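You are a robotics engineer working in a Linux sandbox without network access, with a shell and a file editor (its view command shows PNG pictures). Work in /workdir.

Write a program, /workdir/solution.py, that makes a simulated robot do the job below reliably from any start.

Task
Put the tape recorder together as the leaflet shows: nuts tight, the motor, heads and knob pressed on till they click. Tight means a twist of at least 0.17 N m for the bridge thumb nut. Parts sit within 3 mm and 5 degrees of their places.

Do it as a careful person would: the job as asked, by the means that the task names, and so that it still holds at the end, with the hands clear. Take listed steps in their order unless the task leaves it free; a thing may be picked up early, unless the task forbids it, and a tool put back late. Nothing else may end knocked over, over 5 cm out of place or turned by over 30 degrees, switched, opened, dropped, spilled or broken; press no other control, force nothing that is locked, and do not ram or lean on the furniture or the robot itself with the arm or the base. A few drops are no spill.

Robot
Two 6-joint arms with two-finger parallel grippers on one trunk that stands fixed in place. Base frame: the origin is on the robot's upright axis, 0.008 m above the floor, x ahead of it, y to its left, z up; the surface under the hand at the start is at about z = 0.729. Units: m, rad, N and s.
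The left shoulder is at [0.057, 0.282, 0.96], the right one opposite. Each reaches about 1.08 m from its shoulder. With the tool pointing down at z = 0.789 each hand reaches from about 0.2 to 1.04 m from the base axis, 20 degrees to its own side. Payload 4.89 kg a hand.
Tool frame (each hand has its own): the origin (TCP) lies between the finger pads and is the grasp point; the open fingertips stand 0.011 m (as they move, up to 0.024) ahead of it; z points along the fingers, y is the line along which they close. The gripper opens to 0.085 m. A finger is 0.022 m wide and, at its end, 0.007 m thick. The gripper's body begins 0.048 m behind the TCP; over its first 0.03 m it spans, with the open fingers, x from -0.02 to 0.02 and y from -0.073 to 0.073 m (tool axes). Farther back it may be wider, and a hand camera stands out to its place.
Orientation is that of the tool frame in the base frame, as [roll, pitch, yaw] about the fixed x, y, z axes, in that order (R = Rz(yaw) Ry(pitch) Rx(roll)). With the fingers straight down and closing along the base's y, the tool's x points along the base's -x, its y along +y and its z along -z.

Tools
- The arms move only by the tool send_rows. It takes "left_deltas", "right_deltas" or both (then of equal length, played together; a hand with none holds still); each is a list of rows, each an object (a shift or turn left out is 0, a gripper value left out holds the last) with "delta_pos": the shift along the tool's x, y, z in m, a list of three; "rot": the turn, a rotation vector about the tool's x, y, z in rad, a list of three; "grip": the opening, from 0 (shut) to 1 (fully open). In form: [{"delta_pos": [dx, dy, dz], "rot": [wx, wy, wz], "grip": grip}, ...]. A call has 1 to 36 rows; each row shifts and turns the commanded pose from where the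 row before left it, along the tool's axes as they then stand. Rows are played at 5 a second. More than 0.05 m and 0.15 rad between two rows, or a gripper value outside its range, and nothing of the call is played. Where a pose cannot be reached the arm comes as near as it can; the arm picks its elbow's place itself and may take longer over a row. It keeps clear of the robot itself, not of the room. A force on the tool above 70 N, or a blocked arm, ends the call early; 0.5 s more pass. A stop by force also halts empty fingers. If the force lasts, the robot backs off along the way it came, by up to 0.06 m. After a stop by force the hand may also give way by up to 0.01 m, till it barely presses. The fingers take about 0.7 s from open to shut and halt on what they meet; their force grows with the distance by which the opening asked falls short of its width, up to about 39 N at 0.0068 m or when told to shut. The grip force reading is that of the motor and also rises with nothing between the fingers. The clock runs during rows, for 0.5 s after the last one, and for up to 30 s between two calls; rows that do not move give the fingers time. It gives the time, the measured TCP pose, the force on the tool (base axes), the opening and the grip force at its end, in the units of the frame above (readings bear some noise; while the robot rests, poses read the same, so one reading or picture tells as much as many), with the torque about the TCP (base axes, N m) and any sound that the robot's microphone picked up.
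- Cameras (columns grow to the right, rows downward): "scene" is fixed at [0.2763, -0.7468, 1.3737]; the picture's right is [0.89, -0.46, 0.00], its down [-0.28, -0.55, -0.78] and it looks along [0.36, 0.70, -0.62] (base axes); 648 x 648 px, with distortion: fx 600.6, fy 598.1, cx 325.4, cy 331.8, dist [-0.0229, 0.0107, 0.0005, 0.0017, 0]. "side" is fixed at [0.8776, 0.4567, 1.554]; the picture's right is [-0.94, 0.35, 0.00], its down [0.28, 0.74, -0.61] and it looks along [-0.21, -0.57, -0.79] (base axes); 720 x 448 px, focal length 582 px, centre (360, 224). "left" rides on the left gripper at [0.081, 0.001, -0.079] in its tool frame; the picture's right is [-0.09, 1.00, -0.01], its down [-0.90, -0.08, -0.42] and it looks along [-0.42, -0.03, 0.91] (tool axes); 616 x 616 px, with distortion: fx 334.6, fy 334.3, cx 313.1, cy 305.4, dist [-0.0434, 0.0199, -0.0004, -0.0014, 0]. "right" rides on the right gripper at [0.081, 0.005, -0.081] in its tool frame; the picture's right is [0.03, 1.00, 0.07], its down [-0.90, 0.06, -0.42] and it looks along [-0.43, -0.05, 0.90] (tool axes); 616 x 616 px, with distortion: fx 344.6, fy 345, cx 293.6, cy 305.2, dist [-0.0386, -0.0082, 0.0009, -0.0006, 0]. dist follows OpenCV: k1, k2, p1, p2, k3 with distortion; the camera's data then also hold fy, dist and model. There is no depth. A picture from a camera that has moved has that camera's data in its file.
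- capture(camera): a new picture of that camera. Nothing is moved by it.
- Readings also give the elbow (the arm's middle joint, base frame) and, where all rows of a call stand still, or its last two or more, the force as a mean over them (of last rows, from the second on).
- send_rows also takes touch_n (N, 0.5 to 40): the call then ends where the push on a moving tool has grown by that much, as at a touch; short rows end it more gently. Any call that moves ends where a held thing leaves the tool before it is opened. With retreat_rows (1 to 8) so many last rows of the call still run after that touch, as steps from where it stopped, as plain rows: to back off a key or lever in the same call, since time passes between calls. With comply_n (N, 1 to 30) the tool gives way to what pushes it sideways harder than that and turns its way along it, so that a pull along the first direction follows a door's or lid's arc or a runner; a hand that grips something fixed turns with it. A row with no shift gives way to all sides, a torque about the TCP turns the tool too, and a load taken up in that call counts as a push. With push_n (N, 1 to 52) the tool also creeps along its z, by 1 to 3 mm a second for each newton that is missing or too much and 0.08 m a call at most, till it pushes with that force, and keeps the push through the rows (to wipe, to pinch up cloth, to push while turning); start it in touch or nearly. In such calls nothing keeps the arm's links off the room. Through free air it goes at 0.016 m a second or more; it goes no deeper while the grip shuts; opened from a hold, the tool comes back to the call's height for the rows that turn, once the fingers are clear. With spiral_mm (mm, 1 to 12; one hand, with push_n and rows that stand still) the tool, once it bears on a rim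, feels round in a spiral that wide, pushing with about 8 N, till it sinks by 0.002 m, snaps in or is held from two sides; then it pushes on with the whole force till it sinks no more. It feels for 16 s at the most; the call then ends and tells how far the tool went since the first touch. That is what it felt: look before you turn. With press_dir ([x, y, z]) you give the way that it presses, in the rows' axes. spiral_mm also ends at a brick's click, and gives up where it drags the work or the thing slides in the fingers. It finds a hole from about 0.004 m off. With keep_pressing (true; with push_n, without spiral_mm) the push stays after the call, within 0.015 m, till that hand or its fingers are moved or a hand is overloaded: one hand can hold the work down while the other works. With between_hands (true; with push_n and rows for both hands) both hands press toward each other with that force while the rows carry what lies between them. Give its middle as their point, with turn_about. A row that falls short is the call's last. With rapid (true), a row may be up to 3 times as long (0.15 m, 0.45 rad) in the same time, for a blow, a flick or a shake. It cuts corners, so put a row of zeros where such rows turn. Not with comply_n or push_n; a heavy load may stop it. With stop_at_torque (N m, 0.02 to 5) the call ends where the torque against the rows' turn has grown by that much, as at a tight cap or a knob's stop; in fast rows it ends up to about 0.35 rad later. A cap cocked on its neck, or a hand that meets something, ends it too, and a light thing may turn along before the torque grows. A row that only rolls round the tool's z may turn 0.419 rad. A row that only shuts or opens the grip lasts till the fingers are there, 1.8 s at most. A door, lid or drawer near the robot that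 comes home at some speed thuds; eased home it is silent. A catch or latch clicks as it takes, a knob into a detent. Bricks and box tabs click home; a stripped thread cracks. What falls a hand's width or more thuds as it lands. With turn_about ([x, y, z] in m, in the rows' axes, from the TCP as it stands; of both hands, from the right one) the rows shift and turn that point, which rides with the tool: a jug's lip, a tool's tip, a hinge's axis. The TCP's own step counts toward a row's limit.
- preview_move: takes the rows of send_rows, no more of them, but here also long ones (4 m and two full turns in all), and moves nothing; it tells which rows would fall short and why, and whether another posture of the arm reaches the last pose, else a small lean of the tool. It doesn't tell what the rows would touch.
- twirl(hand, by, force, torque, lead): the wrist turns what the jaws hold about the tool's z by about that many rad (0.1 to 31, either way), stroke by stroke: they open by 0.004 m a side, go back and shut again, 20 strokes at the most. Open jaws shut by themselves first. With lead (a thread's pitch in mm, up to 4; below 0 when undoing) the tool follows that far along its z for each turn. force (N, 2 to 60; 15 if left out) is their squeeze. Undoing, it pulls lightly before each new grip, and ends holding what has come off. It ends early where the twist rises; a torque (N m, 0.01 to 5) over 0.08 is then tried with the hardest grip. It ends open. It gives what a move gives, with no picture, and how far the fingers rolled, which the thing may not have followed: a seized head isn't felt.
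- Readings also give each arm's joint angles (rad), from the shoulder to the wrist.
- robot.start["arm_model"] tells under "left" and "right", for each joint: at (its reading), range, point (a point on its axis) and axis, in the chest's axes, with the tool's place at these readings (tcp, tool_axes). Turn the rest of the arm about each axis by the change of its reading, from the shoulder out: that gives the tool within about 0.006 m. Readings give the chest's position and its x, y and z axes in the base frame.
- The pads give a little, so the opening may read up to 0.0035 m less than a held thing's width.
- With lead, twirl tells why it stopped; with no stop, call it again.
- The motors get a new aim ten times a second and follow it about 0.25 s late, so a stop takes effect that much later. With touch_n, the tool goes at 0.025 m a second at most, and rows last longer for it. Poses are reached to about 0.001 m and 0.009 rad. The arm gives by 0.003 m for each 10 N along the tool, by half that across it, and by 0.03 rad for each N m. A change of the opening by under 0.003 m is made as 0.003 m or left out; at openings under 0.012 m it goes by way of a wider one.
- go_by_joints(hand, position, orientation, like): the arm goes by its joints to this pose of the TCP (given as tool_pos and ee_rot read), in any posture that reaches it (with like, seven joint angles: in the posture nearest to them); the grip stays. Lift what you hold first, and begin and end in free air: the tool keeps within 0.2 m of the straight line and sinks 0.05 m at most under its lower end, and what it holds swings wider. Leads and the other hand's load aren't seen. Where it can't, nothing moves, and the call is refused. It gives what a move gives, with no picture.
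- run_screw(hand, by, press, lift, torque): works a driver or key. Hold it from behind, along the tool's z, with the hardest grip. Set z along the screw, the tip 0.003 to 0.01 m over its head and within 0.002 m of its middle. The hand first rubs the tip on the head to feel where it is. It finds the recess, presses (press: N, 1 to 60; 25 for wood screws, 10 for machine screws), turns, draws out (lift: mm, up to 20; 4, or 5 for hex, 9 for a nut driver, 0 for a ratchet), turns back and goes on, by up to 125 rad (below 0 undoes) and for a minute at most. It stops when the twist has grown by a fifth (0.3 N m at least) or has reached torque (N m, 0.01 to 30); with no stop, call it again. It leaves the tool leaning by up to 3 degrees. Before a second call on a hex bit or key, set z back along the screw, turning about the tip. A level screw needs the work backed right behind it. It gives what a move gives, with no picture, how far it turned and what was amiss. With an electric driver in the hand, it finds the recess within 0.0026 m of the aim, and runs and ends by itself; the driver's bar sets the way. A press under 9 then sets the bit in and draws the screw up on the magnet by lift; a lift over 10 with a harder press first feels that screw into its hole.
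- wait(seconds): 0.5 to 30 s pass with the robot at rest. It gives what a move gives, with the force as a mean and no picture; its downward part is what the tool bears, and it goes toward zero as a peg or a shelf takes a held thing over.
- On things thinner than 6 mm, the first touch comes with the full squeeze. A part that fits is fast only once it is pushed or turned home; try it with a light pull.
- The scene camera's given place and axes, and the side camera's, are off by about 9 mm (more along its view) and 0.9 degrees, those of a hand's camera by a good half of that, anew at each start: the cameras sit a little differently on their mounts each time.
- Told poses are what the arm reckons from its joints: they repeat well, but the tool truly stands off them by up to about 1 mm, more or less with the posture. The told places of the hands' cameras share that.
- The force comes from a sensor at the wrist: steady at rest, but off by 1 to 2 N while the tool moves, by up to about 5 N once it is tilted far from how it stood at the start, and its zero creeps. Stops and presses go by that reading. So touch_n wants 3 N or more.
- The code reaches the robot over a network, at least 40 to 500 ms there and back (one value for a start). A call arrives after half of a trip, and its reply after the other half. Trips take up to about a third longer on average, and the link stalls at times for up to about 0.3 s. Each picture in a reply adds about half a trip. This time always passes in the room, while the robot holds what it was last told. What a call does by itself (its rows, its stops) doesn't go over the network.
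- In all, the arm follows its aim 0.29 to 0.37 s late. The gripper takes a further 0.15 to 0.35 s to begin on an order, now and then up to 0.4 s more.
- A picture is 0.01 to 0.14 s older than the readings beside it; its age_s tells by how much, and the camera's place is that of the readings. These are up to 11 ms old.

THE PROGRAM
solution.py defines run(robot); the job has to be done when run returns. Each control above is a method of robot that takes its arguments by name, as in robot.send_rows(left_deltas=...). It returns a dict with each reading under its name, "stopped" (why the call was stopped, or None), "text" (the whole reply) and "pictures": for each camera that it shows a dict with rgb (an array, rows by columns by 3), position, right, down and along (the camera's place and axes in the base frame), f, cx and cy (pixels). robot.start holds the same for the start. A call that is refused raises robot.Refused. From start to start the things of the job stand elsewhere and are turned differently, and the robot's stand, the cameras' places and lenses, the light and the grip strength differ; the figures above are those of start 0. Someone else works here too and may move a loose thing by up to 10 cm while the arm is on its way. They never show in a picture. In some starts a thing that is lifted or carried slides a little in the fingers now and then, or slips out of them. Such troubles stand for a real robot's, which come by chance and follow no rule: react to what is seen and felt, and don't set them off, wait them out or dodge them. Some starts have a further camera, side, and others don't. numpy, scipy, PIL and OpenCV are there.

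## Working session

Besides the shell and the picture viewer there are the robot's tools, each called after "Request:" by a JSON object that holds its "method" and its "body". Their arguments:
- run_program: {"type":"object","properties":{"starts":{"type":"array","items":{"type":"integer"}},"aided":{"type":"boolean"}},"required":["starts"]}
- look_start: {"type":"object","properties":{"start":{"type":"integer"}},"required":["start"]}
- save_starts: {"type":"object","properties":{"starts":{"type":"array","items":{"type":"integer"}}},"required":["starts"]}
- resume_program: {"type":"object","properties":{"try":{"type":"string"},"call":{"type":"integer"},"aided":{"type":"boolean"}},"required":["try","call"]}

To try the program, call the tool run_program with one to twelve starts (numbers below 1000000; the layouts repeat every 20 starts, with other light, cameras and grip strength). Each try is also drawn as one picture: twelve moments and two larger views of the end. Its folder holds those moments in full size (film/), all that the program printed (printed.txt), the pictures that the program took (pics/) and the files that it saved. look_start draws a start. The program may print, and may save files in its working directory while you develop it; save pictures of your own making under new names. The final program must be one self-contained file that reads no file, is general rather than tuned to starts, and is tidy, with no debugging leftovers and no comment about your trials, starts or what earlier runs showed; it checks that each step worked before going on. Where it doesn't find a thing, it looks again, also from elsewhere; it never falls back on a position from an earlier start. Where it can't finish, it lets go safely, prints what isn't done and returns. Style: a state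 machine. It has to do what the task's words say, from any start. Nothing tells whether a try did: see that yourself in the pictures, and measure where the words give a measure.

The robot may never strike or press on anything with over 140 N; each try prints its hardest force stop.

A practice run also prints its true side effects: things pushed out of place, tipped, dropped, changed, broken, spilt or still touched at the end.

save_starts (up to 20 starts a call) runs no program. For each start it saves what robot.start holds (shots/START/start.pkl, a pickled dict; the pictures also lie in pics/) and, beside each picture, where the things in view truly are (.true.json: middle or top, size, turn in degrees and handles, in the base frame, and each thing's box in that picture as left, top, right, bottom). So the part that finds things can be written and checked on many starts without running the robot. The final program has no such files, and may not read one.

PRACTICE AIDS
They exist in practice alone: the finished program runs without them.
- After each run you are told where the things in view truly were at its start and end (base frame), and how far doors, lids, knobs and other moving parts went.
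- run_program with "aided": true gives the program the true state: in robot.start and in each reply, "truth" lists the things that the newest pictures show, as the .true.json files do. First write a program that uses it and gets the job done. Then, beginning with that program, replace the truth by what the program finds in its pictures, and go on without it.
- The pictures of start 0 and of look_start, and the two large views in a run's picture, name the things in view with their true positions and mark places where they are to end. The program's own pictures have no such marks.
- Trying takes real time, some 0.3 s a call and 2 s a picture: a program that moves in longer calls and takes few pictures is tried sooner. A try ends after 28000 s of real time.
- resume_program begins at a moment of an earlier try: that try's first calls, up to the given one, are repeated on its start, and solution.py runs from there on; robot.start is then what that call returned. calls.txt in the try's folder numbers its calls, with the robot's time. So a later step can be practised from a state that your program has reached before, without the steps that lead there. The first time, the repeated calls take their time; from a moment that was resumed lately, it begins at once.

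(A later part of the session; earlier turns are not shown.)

```bash
cd /workdir && cat parts/60_planning.py
```

```text
# ---------------------------------------------------------------------------------------------------------- planning

HALF_PAD = 0.011
WRIST_RADIUS = 0.065
PICK_PLAY, CRAMPED_PLAY, PUT_PLAY = 0.012, 0.004, 0.006  # how much wider than a part the fingers open
UPRIGHT = 60 * DEG  # the tilt up to which a part is taken from its top
SET_DOWN_COST = 3.0
TRAVEL_HEIGHT = 0.095  # of an empty hand above the table; it clears the case's spindles


class Room:
    """The things around the hand as points, and what it costs to stand among them."""

    def __init__(self, bench, without=None):
        self.bench, self.level = bench, bench.level
        points = [bench.boards]
        for thing in bench.things:
            if thing is not without:
                shape = thing.shape
                points += [thing.corners, apply(thing.frame, shape.spots)]
                if thing.kind in (CASE, BRIDGE):
                    grid = np.array([(x, y, 1) for x in np.linspace(-1, 1, 17) for y in np.linspace(-1, 1, 11)])
                    points.append(apply(thing.frame, shape.middles[0] + grid * shape.halves[0]))
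        self.points = np.vstack(points)
        before_mat = bench.mat.any(axis=0) & ~np.maximum.accumulate(bench.mat, axis=0)
        unknown = ~bench.bare & ~before_mat & ~bench.footprints(bench.loose, 0.006)
        beside_mat = bench.map_points[::3, ::3][(unknown & (distance_from(bench.mat) > 0.06))[::3, ::3]]
        clutter = [beside_mat + UP * height for height in (0.04, 0.09, 0.15)]
        clutter.append(bench.map_points[unknown & bench.mat] + UP * 0.008)
        self.clutter = np.vstack([np.vstack(clutter) + UP * bench.level, bench.fringes])

    def tops(self):
        """A map of the highest thing near each place."""
        tops, points = np.full(self.bench.bare.shape, self.level), np.vstack([self.points, self.clutter + UP * 0.025])
        points = points[points[:, 2] < self.level + TRAVEL_HEIGHT]
        np.maximum.at(tops, self.bench.cell(points), points[:, 2])
        return cv2.dilate(tops, cv2.getStructuringElement(cv2.MORPH_ELLIPSE, (9, 9)))

    def raised(self, tool, load=None):
        """The tool pose lifted clear of everything below it. A load, given in the tool's frame, is kept low."""
        points, tops = apply(tool, hand_shape(0.05).edge_points), self.level + TRAVEL_HEIGHT
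        if load:
            points = np.vstack([points, apply(tool, load.corners)])
            tops = np.maximum(self.tops[self.bench.cell(points)], self.level + 0.8 * load.shape.height) + 0.012
        return shifted(tool, UP * max(0.0, (tops - points[:, 2]).max()))

    def way(self, arm, goal, hand, load):
        """Poses that lead up and across to above the goal; nearer to the robot where the leaflet or the reach asks for it."""
        for detour in np.outer((0, 0.02, 0.05, 0.08, 0.12), UP - X):
            ends = [self.raised(tool, load) for tool in (arm.tool, goal)]
            line = arm.route(*[shifted(tool, detour) for tool in ends], 0.014 if load else 0.04)
            line = [arm.within_reach(tool, 0.003) for tool in line]
            if load and not detour.any():
                needed = np.array([self.raised(shifted(tool, -UP * TRAVEL_HEIGHT), load)[2, 3] for tool in line])
                needed = cv2.dilate(np.append(needed[:-1], ends[1][2, 3]), np.ones((3, 1))).ravel()
                roof = np.minimum(np.maximum.accumulate(needed), np.maximum.accumulate(needed[::-1])[::-1])
                line = [shifted(tool, UP * (height - tool[2, 3])) for tool, height in zip(line, roof)]
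            if all(self.crowding(arm, tool, hand) == 0 for tool in line):
                break
        return [ends[0], *line, ends[1]] if detour.any() else line

    def clearance(self, arm, tool, hand):
        """How near the hand, on its way down, comes to known things; all but the fingers keep a margin besides."""
        wrist, lowest = np.array(arm.posture(tool)[1:]), apply(tool, hand.edge_points)[:, 2].min() - 0.3 * MM
        if lowest < self.level - 0.005:
            return -1.0
        points = self.points[self.points[:, 2] > lowest]
        near = points[np.linalg.norm(points - tool[:3, 3], axis=1) < 0.06]
        passed = np.vstack([points, *[near - UP * drop for drop in np.arange(0.008, 0.05, 0.008)]])
        local = apply(inverse(tool), passed[passed[:, 2] > lowest] if tool[2, 2] > -0.99 else points)
        local = local[(np.abs(local - (0.02, 0, -0.085)) < (0.1, 0.1, 0.13)).all(axis=1)]
        margins = np.where(hand.halves[:, 1] > 0.01, 0.004, 0)
        return min((hand.distances(local) - margins).min(initial=0.02), wrist[:, 2].min() - self.level - WRIST_RADIUS,
                   np.linalg.norm(points[::3, None] - wrist, axis=2).min(initial=1) - WRIST_RADIUS)

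    def crowding(self, arm, tool, hand):
        clearance = self.clearance(arm, tool, hand)
        if clearance < 0:
            return np.inf
        local = apply(inverse(tool), self.clutter)
        local = local[(np.abs(local[:, :2]) < 0.1).all(axis=1)]
        brushed = (hand.distances(local).min(axis=1) < 0.002).sum() \
            + (np.linalg.norm(self.clutter - arm.posture(tool)[2], axis=1) < WRIST_RADIUS).sum()
        return 3 * max(0.0, 1 - clearance / 0.006) ** 2 + 0.4 * np.sqrt(brushed)

    def mishaps(self, tool):
        """How often something went wrong in a pose like this one."""
        return sum(apart(tool[:3, 3], other[:3, 3]) < 0.008 and abs(tool[2, 3] - other[2, 3]) < 0.05
                   and abs(tool[:3, 1] @ other[:3, 1]) > 0.8 for other in self.bench.shunned)

    def easiest(self, arm, tools, hand, extra=0.0):
        """The cost and the index of the best of some tool poses, with an extra cost for each; None if none will do."""
        efforts = np.array([arm.effort(tool) + 2 * self.mishaps(tool) for tool in tools]) + extra
        best = np.inf, None
        for index in efforts.argsort():
            if efforts[index] >= best[0]:
                break
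            cost = efforts[index] + self.crowding(arm, tools[index], hand)
            if cost < best[0]:
                best = cost, index
        return best


@dataclass
class Grasp:
    """A way to hold a part: the tool in the part's frame, and the part's direction that is up when it is put down."""
    tool: np.ndarray
    width: float
    top: np.ndarray
    cost: float

    def hand(self, play):
        return hand_shape(self.width, self.width + play)


@dataclass
class Plan:
    """One carry of a part: to its seat, or to a place on the mat from where that is easier."""
    cost: float
    arm: Arm = None
    grasp: Grasp = None
    pick: np.ndarray = None
    play: float = 0.0
    put: np.ndarray = None
    to_seat: bool = False


def piece_width(shape, piece, way):
    return 2 * shape.halves[piece] @ (X if shape.is_round[piece] else np.abs(np.rint(way)))


def grasp_at(shape, tip, axes, top, cost, piece=0):
    width = piece_width(shape, piece, axes[:, 1])
    return Grasp(pose(tip - axes[:, 2] * tip_reach(width), axes), width, top, cost)


def top_grasps(part):
    """Grasps from above for a part that stands upright."""
    yaws = (0,) if part.kind.is_round else (0, np.pi / part.kind.spins)
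    leans, shifts = ((0,), (0, -12, 12, -24, 24)) if part.kind is BRIDGE else ((0, 15, -15, 30, -30), (0, -4, 4))
    for yaw, lean, shift in itertools.product(yaws, leans, shifts):
        rise = HALF_PAD * np.sin(lean * DEG)
        tip = turn(UP * yaw) @ (rise + shift * MM, 0, abs(rise) + part.kind.tips * part.shape.size)
        cost = abs(lean) / 15 + 0.8 * abs(shift) / max(shifts) + 0.5 * abs(np.sin(yaw))
        if not (lean and shift):
            yield grasp_at(part.shape, tip, tool_axes(yaw, lean * DEG), UP, cost)
            if part.kind is FLYWHEEL:
                yield grasp_at(part.shape, tip + UP * 0.018, tool_axes(yaw, lean * DEG), UP, cost + 1.5, piece=1)


def side_grasps(part):
    """Slanting grasps by which a quarter turn of the hand stands up a part that lies, or lays down one that is upside down."""
    shape, up = part.shape, part.frame[2, :3]
    ledge = part.kind.ledge * shape.size
    if part.tilt > 150 * DEG:
        swing, goals = np.pi / 2, [turn(UP * yaw) @ X for yaw in full_circle(8 if part.kind.is_round else 4)]
    else:
        swing, goals = min(part.tilt, 100 * DEG), [UP]
    for goal, low, yaw in itertools.product(goals, np.array((41, 33, 25)) * DEG, (0, np.pi)):
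        across = unit(np.cross(up, goal))
        top, lean = turn(across * swing) @ up, low if yaw else low - swing
        axes = np.column_stack([np.cross(across, up), across, up]) @ tool_axes(yaw, lean)
        floors = (shape.edge_points @ up).min(), ledge or (shape.edge_points @ top).min()
        depths = [max(floor + MM + HALF_PAD * abs(axes[:, 0] @ way), (ledge + 0.007) * way[2] - 0.004)
                  for floor, way in zip(floors, (up, top))]
        tip = np.linalg.solve([up, top, across], [*depths, across @ shape.middle])
        if swing - low < 60 * DEG and (part.kind.is_round or np.abs(across).max() > 0.97):
            yield grasp_at(shape, tip, axes, top, abs(abs(lean) - swing / 2))


def steep_grasps(part):
    """Grasps from above that only move a part, however it lies: across one of its pieces, or end to end."""
    shape, up = part.shape, part.frame[2, :3]
    holds = [(shape.middle, UP, shape.height, 1)] if part.kind.is_round else []
    for piece in np.flatnonzero(shape.solid):
        ways = [unit(np.cross(up, UP) + 1e-6 * X)] if shape.is_round[piece] else np.eye(3)
        holds += [(shape.middles[piece], way, piece_width(shape, piece, way), min(piece, 1)) for way in ways]
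    for (middle, way, width, cost), yaw, lean in itertools.product(holds, (0, np.pi), (0, 20 * DEG, -20 * DEG)):
        if abs(way @ up) < 0.6 and 0.004 < width < FULL_GAP - PICK_PLAY:
            along = unit(np.cross(way, up))
            axes = np.column_stack([along, way, np.cross(along, way)]) @ tool_axes(yaw, lean)
            corner = np.abs(up @ axes[:, :2]) @ (HALF_PAD, width / 2 + 0.012)
            deepest = min((middle @ up - (shape.edge_points @ up).min() - MM - corner) / -(axes[:, 2] @ up), 0.01)
            for depth, shift in itertools.product({deepest, min(deepest, 2 * MM)}, (0, -0.005, 0.005)):
                tool = pose(middle + axes @ (shift, 0, depth - tip_reach(width)), axes)
                free = min(hand_shape(width).distances(apply(inverse(tool), shape.edge_points)).min(),
                           shape.distances(apply(tool, hand_shape(width + MM).edge_points + UP * MM)).min())
                if depth > 0 and free > -0.3 * MM:
                    yield Grasp(tool, width, up, cost + abs(lean) + 100 * (abs(shift) + deepest - depth + apart(middle, UP) / 3))


class Planner:
    """Chooses the arm, the grasp and the turn of the hand for a part's next carry."""

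    def __init__(self, bench, arms, part, seat):
        self.bench, self.arms, self.part, self.seat = bench, arms, part, seat
        self.room, self.spots = Room(bench, part), bench.roomy_spots(part)
        self.seat_costs = {arm: min(self.reach(arm, seat, grasp, PUT_PLAY)[0] + grasp.cost for grasp in top_grasps(part))
                           for arm in arms}

    def reach(self, arm, frame, grasp, play):
        """The cost and the tool's pose for holding the part in a pose; one that stands may be spun."""
        spins = full_circle(self.part.kind.spins if frame[2, 2] > np.cos(UPRIGHT) else 1)
        tools = [frame @ pose(axes=turn(UP * spin)) @ grasp.tool for spin in spins]
        cost, index = self.room.easiest(arm, tools, grasp.hand(play), [15 * tool[2, 1] ** 2 for tool in tools])
        return cost, tools[index or 0]

    def pick(self, arm, grasp, cost):
        """The start of a plan: how the part is picked up, with the fingers less open where it is cramped."""
        plans = []
        for play, extra in ((PICK_PLAY, 0), (CRAMPED_PLAY, 1.5)):
            reach_cost, tool = self.reach(arm, self.part.frame, grasp, play)
            plans.append(Plan(cost + extra + reach_cost, arm, grasp, tool, play))
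        return min(plans, key=lambda plan: plan.cost)

    def onward(self, frame):
        """What the rest of the way to the seat would cost from a pose on the mat."""
        part = self.part.at(frame)
        if part.tilt < UPRIGHT:
            above = pose(part.middle + UP * 0.02, tool_axes(0))
            return min(arm.effort(above) + self.seat_costs[arm] for arm in self.arms)
        picks = [self.reach(arm, frame, grasp, PICK_PLAY)[0] + grasp.cost for arm in self.arms for grasp in side_grasps(part)]
        return min(picks, default=1) + round(part.tilt / (np.pi / 2)) * SET_DOWN_COST + min(self.seat_costs.values())

    def set_down(self, arm, grasp, limit=np.inf):
        """The cost and the tool's pose for setting the part down on the mat, with what it costs from there on."""
        axes = Rotation.align_vectors([UP], [grasp.top])[0].as_matrix()
        least = round(angle_between(grasp.top, UP) / (np.pi / 2)) * SET_DOWN_COST + min(self.seat_costs.values())
        frames = [resting_pose(self.part.shape, turn(UP * yaw) @ axes, spot)
                  for spot in self.spots for yaw in full_circle(12)]
        efforts = [arm.effort(frame @ grasp.tool) + apart(frame[:3, 3], self.part.middle) for frame in frames]
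        best = np.inf, None
        for index in np.argsort(efforts):
            if efforts[index] + least + 0.3 >= min(best[0], limit):
                break
            frame, tool = frames[index], frames[index] @ grasp.tool
            covered = self.bench.footprints([self.part.at(frame)]) & ~self.bench.bare
            cost = efforts[index] + self.room.crowding(arm, tool, grasp.hand(PICK_PLAY)) + np.sqrt(covered.sum())
            free = self.part.shape.distances(apply(inverse(frame), self.room.points)).min() > 0.008
            if free and cost + least < min(best[0], limit):
                best = min(best, (cost + self.onward(frame), tool), key=lambda entry: entry[0])
        return best

    def drag(self, arm, rank):
        """The pose of the shut fingers on the part's top, if any, and a way to draw it; rank zero has the most room."""
        part, heights = self.part, self.part.corners[:, 2]
        points = self.room.points[self.room.points[:, 2] > heights.min() + 0.003]

        def room_along(way):
            return sum(part.shape.distances(apply(inverse(part.frame), points - way * length)).min()
                       for length in (0.005, 0.012, 0.025))

        way = sorted(COMPASS, key=room_along, reverse=True)[rank]
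        top = np.append(part.middle[:2], heights.max() + tip_reach(0))
        stands = list(itertools.product(full_circle(24), [0 * X, *0.006 * COMPASS[::2], *0.012 * COMPASS]))
        tools = [pose(top + shift, tool_axes(yaw)) for yaw, shift in stands]
        costs = [100 * np.linalg.norm(shift + 0.002 * way) for _, shift in stands]
        index = self.room.easiest(arm, tools, hand_shape(0), costs)[1]
        return None if index is None else tools[index], way

    def plan(self, current_arm):
        """The cheapest plan; its cost is infinite if there is none."""
        upright, best, picks = self.part.tilt < UPRIGHT, Plan(np.inf), []
        grasps = [(grasp, upright) for grasp in (top_grasps if upright else side_grasps)(self.part)]
        for (grasp, fits), arm in itertools.product(grasps + [(grasp, False) for grasp in steep_grasps(self.part)], self.arms):
            cost = grasp.cost + 0.3 * (arm is not current_arm)
            if cost + (0 if fits else SET_DOWN_COST) < best.cost:
                pick = self.pick(arm, grasp, cost)
                put_cost, put = self.reach(arm, self.seat, grasp, PUT_PLAY) if fits else (np.inf, None)
                picks.append(pick)
                if pick.cost + put_cost < best.cost:
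                    best = replace(pick, cost=pick.cost + put_cost, put=put, to_seat=True)
        for pick in sorted(picks, key=lambda plan: plan.cost + plan.grasp.top @ self.part.frame[2, :3] * SET_DOWN_COST):
            cost = pick.cost + SET_DOWN_COST
            put_cost, put = self.set_down(pick.arm, pick.grasp, best.cost - cost) if cost < best.cost else (np.inf, None)
            if cost + put_cost < best.cost:
                best = replace(pick, cost=cost + put_cost, put=put)
        return best
```

```bash
cd /workdir; cat dev/sub.py; cat dev/drop.py; cat dev/tail.py
```

```text
def sub(f,a,b):
    import glob
    f=glob.glob('parts/%s*'%f)[0] if f.isdigit() else f
    s=open(f).read();assert s.count(a)==1,(f,s.count(a),a);open(f,'w').write(s.replace(a,b))
def cut(f,a,b,new):
    import glob
    f=glob.glob('parts/%s*'%f)[0];s=open(f).read();i=s.index(a);k=s.index(b,i);open(f,'w').write(s[:i]+new+s[k:])

_rng=[None];_drops=Counter();_move=Arm.move;_aim=Job.aim;_down=Job.set_down
def _arm_drop(f):
    def g(j):
        if _rng[0] is None: _rng[0]=np.random.default_rng(int(j.bench.scale*1e7))
        j.arm.drop=_drops[j.step]<1 and _rng[0].random()<.33
        if j.arm.drop: _drops[j.step]+=1
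        return f(j)
    return g
def _m(a,*goals,**k):
    if a.held_gap and len(goals)>1 and getattr(a,'drop',False):
        a.drop=False;_move(a,*goals[:1+int(len(goals)*_rng[0].uniform(.25,1))],**k);note('SLIP',np.round(a.tool[:3,3],3).tolist());a.let_go(.008);a.send([STILL]*3);raise Slipped
    return _move(a,*goals,**k)
Arm.move=_m;Job.aim=_arm_drop(_aim);Job.set_down=_arm_drop(_down)


import pickle, sys, time, traceback
np.set_printoptions(precision=1, suppress=True, linewidth=250)
_NAMES={'case':CASE,'head bridge':BRIDGE,'flywheel':FLYWHEEL,'motor':MOTOR,'platter':PLATTER,'nut':NUT,'guide':GUIDE,'knob':KNOB,'idler':IDLER,'pinch':ROLLER,'erase':ERASE_HEAD,'play':PLAY_HEAD,'full':FULL_REEL,'empty':EMPTY_REEL}
_KINDS={k.name:k for k in _NAMES.values()}
def snapshot(j,state):
    b=j.bench;T=lambda L:[(t.kind.name,t.frame.copy(),t.score) for t in L];p=j.plan
    return dict(state=state.name,level=b.level,scale=b.scale,bare=np.packbits(b.bare),mat=np.packbits(b.mat),boards=b.boards.astype(np.float16),fringes=b.fringes.astype(np.float16),assembly=T(b.assembly),loose=T(b.loose),decoys=T(b.decoys),leads=T(b.leads),shunned=list(b.shunned),
        arms=[(a.camera_fix,a.mat_colour,a.held_gap,a.clicked) for a in j.arms],arm=j.arms.index(j.arm),steps=[LEAFLET.index(s) for s in j.steps],part=b.loose.index(j.part) if j.part in b.loose else None,
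        plan=p and p.arm and (p.cost,j.arms.index(p.arm),vars(p.grasp).copy(),p.pick,p.play,p.put,p.to_seat),extra={k:v for k,v in vars(j).items() if k not in('robot','bench','arms','arm','steps','tries','views','part','plan')})
def restore(j,s):
    b=j.bench;b.level,b.scale,b.boards=s['level'],s['scale'],s['boards'].astype(float);b.fringes=s.get('fringes',s['boards'][:0]).astype(float);U=lambda x:np.unpackbits(x)[:b.bare.size].reshape(b.bare.shape)>0;b.bare,b.mat=U(s['bare']),U(s['mat'])
    b.shunned=s.get('shunned',[])
    for k in('assembly','loose','decoys','leads'): setattr(b,k,[Thing(_KINDS[n],b.shape(_KINDS[n]),f.copy(),*(x or [.5])) for n,f,*x in s.get(k,[])])
    for a,v in zip(j.arms,s['arms']): a.camera_fix,a.mat_colour,a.held_gap,a.clicked=v
    j.arm=j.arms[s['arm']];j.steps=[LEAFLET[i] for i in s['steps']];j.part=None if s['part'] is None else b.loose[s['part']];vars(j).update(s['extra'])
    if s['plan']: c,a,g,*r=s['plan'];j.plan=Plan(c,j.arms[a],Grasp(**g),*(r if len(r)==4 else (r[0],.012,*r[1:])))
    return State[s['state']]
NOTES=[]
def note(*a): NOTES.append(' '.join(str(x) for x in a))
def mm(v): return '('+' '.join('%.1f'%(1000*x) for x in v)+')'
def dg(R): return '<'+' '.join('%.1f'%x for x in turn_vector(R[:3,:3])/DEG)+'>'
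def wrap(owner,name,before=None,after=None):
    get,put=(owner.get,owner.__setitem__) if isinstance(owner,dict) else (lambda n:getattr(owner,n),lambda n,f:setattr(owner,n,f))
    f=get(name)
    def g(*a,**k):
        m=before(*a,**k) if before else None
        r=f(*a,**k)
        if after: after(r,m,*a,**k)
        return r
    put(name,g)
def instrument(G):
    caller=lambda:sys._getframe(3).f_code.co_name
    def fitted(r,m,t,views,*a,**k):
        c=caller()
        if c in('aim','grasp','check','feel_load'):
            R=(views[-1].tool if views and c!='check' else np.eye(4))[:3,:3];note('fit',t.kind.name[:4],mm(R.T@(t.middle-m.middle)),dg(R.T@t.frame[:3,:3]@m.frame[:3,:3].T@R))
    wrap(G,'fit',lambda t,*a,**k:t.at(t.frame.copy()),fitted)
    wrap(G,'grade',None,lambda r,m,*a,**k:caller() in('grasp','check','calibrate','aim') and note('s%.2f'%r.score))
    wrap(G,'in_fingers',None,lambda r,m,t,v:note('held s%.2f'%r[0],mm(v.tool[:3,:3].T@(r[1].middle-t.middle))))
    wrap(G,'locate',None,lambda r,m,t,*a:note('loc s%.2f'%r.score,mm(r.middle-t.middle),'tilt %.0f'%(r.tilt/DEG),'turn %.0f'%(np.linalg.norm(turn_vector(r.frame[:3,:3]@t.frame[:3,:3].T))/DEG)))
    wrap(Bench,'track_case',lambda j,*a:j.case.frame.copy(),lambda r,m,j,v,bl=():note('case',mm((j.case.frame-m)[:3,3]),'%.1f'%(turn_vector(m[:3,:3].T@j.case.frame[:3,:3])[2]/DEG),'s%.2f'%support(j.assembly,v,bl),'' if r else 'LOST'))
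    wrap(Planner,'plan',lambda *a:time.process_time(),lambda p,m,s,*a:note('plan %.1f'%p.cost,*([p.arm.side,'seat' if p.to_seat else 'mat','g%.1f'%p.grasp.cost,'lean %.0f>%.0f'%(np.arccos(min(1,-p.pick[2,2]))/DEG,np.arccos(min(1,-p.put[2,2]))/DEG)] if p.arm else []),'%.0fs'%(time.process_time()-m)))
    wrap(Arm,'sink',None,lambda r,m,a,*x,**k:note('sink %.1f%s'%(r*1000,'T' if a.stopped else '')))
    wrap(Arm,'settle',lambda a,g:a.robot.count,lambda r,m,a,g:note('settle%d'%(a.robot.count-m),mm((a.tool-g)[:3,3])))
    def sent(r,z,a,rows,**k):
        if 'push_n' in k: note('%s%d dz%.1f F%s%s'%('spiral' if 'spiral_mm' in k else 'push',k['push_n'],(a.tool[2,3]-z)*1000,a.force.round(0),' CLICK' if a.clicked else ''))
        if 'torque' in a.stopped or k.get('stop_at_torque',0)>.15: note('tq%.2f%s@%d'%(k['stop_at_torque'],'!' if a.stopped else '-',a.robot.count))
        if a.stopped and not any(w in a.stopped for w in('as was asked','torque grew','it sank')): note('STOP',a.stopped[:90])
    wrap(Arm,'send',lambda a,*x,**k:a.tool[2,3],sent)
    def heard(a,reply):
        if reply.get('heard'): note('HEARD',reply['heard'])
        for k,v in reply.items():
            if 'out of reach' in k or 'block' in k: note('REACH',k[:12],v)
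        if 'left the tool' in (reply['stopped'] or ''): note('SLIP',np.round(reply[a.side+'_tool_pos'],3).tolist())
    wrap(Arm,'read',heard)
    wrap(Bench,'take_stock',lambda b,*a:len(b.loose),lambda r,n,b,w,*a:w and note('stock',len(w),*['%s %.2f%s'%(t.kind.name[:4],t.score,'' if len(w)>2 else mm(t.middle)+' t%.0f'%(t.tilt/DEG)) for t in b.loose[n:]]))
    wrap(Bench,'seek',lambda b,*a:(len(b.loose),time.process_time()),lambda r,n,b,*a:note('seek %.0fs'%(time.process_time()-n[1]),*['%.2f%s t%.0f'%(t.score,mm(t.middle-UP*b.level),t.tilt/DEG) for t in b.leads[:4]]))
def against_truth(j):
    truth=getattr(j.robot,'truth',None);p=j.part
    ts=[t for t in truth or [] if p and next((k for n,k in _NAMES.items() if n in t['name']),None) is p.kind]
    if ts:
        t=min(ts,key=lambda t:apart(t['centre'],p.middle));return ' TRUE %s t%d y%d'%(mm(np.array(t['centre'])-p.middle),t['tilt'],wrapped(t['yaw']*DEG-heading(p.frame[:3,0]))/DEG if not p.kind.is_round else 0)
    return ''
def run(robot):
    robot=Recorder(robot);instrument(Job.run.__globals__);j=Job(robot);state=State.FIND_CASE;out=open('trace.txt','w');snaps=open('snaps.pkl','wb');odd=[]
    if RESUME: state=restore(j,pickle.loads(RESUME))
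    try:
        while state is not State.END:
            n=robot.count;pickle.dump((n,snapshot(j,state)),snaps);snaps.flush();name=j.steps[0].kind.name if j.steps else '-';robot.truth=None
            nxt=j.advance(state)
            print('%d t%.0f %s %s>%s:'%(n,robot.time,name,state.name,nxt.name),'; '.join(NOTES)+against_truth(j),file=out,flush=True)
            if nxt.name in('HUNT','RECOVER','PRESS','DRAG') or nxt.name=='INSPECT' and state.name not in('CHOOSE','SET_DOWN','RECOVER','DRAG') or nxt.name=='TAKE_STOCK' and state.name!='CALIBRATE': odd.append('%s:%s>%s%s'%(name,state.name,nxt.name,'(slip)' if 'SLIP' in ' '.join(NOTES) else ''))
            NOTES.clear();state=nxt
            if len(LEAFLET)-len(j.steps)>=UNTIL and state is State.CHOOSE: state=State.LEAVE
    except Exception:
        print(NOTES,traceback.format_exc()[-700:],file=out,flush=True);print(traceback.format_exc()[-400:])
    print('left',len(j.steps),'t%.0f'%robot.time,' '.join('%s*%d'%x if x[1]>1 else x[0] for x in Counter(odd).items()))
```

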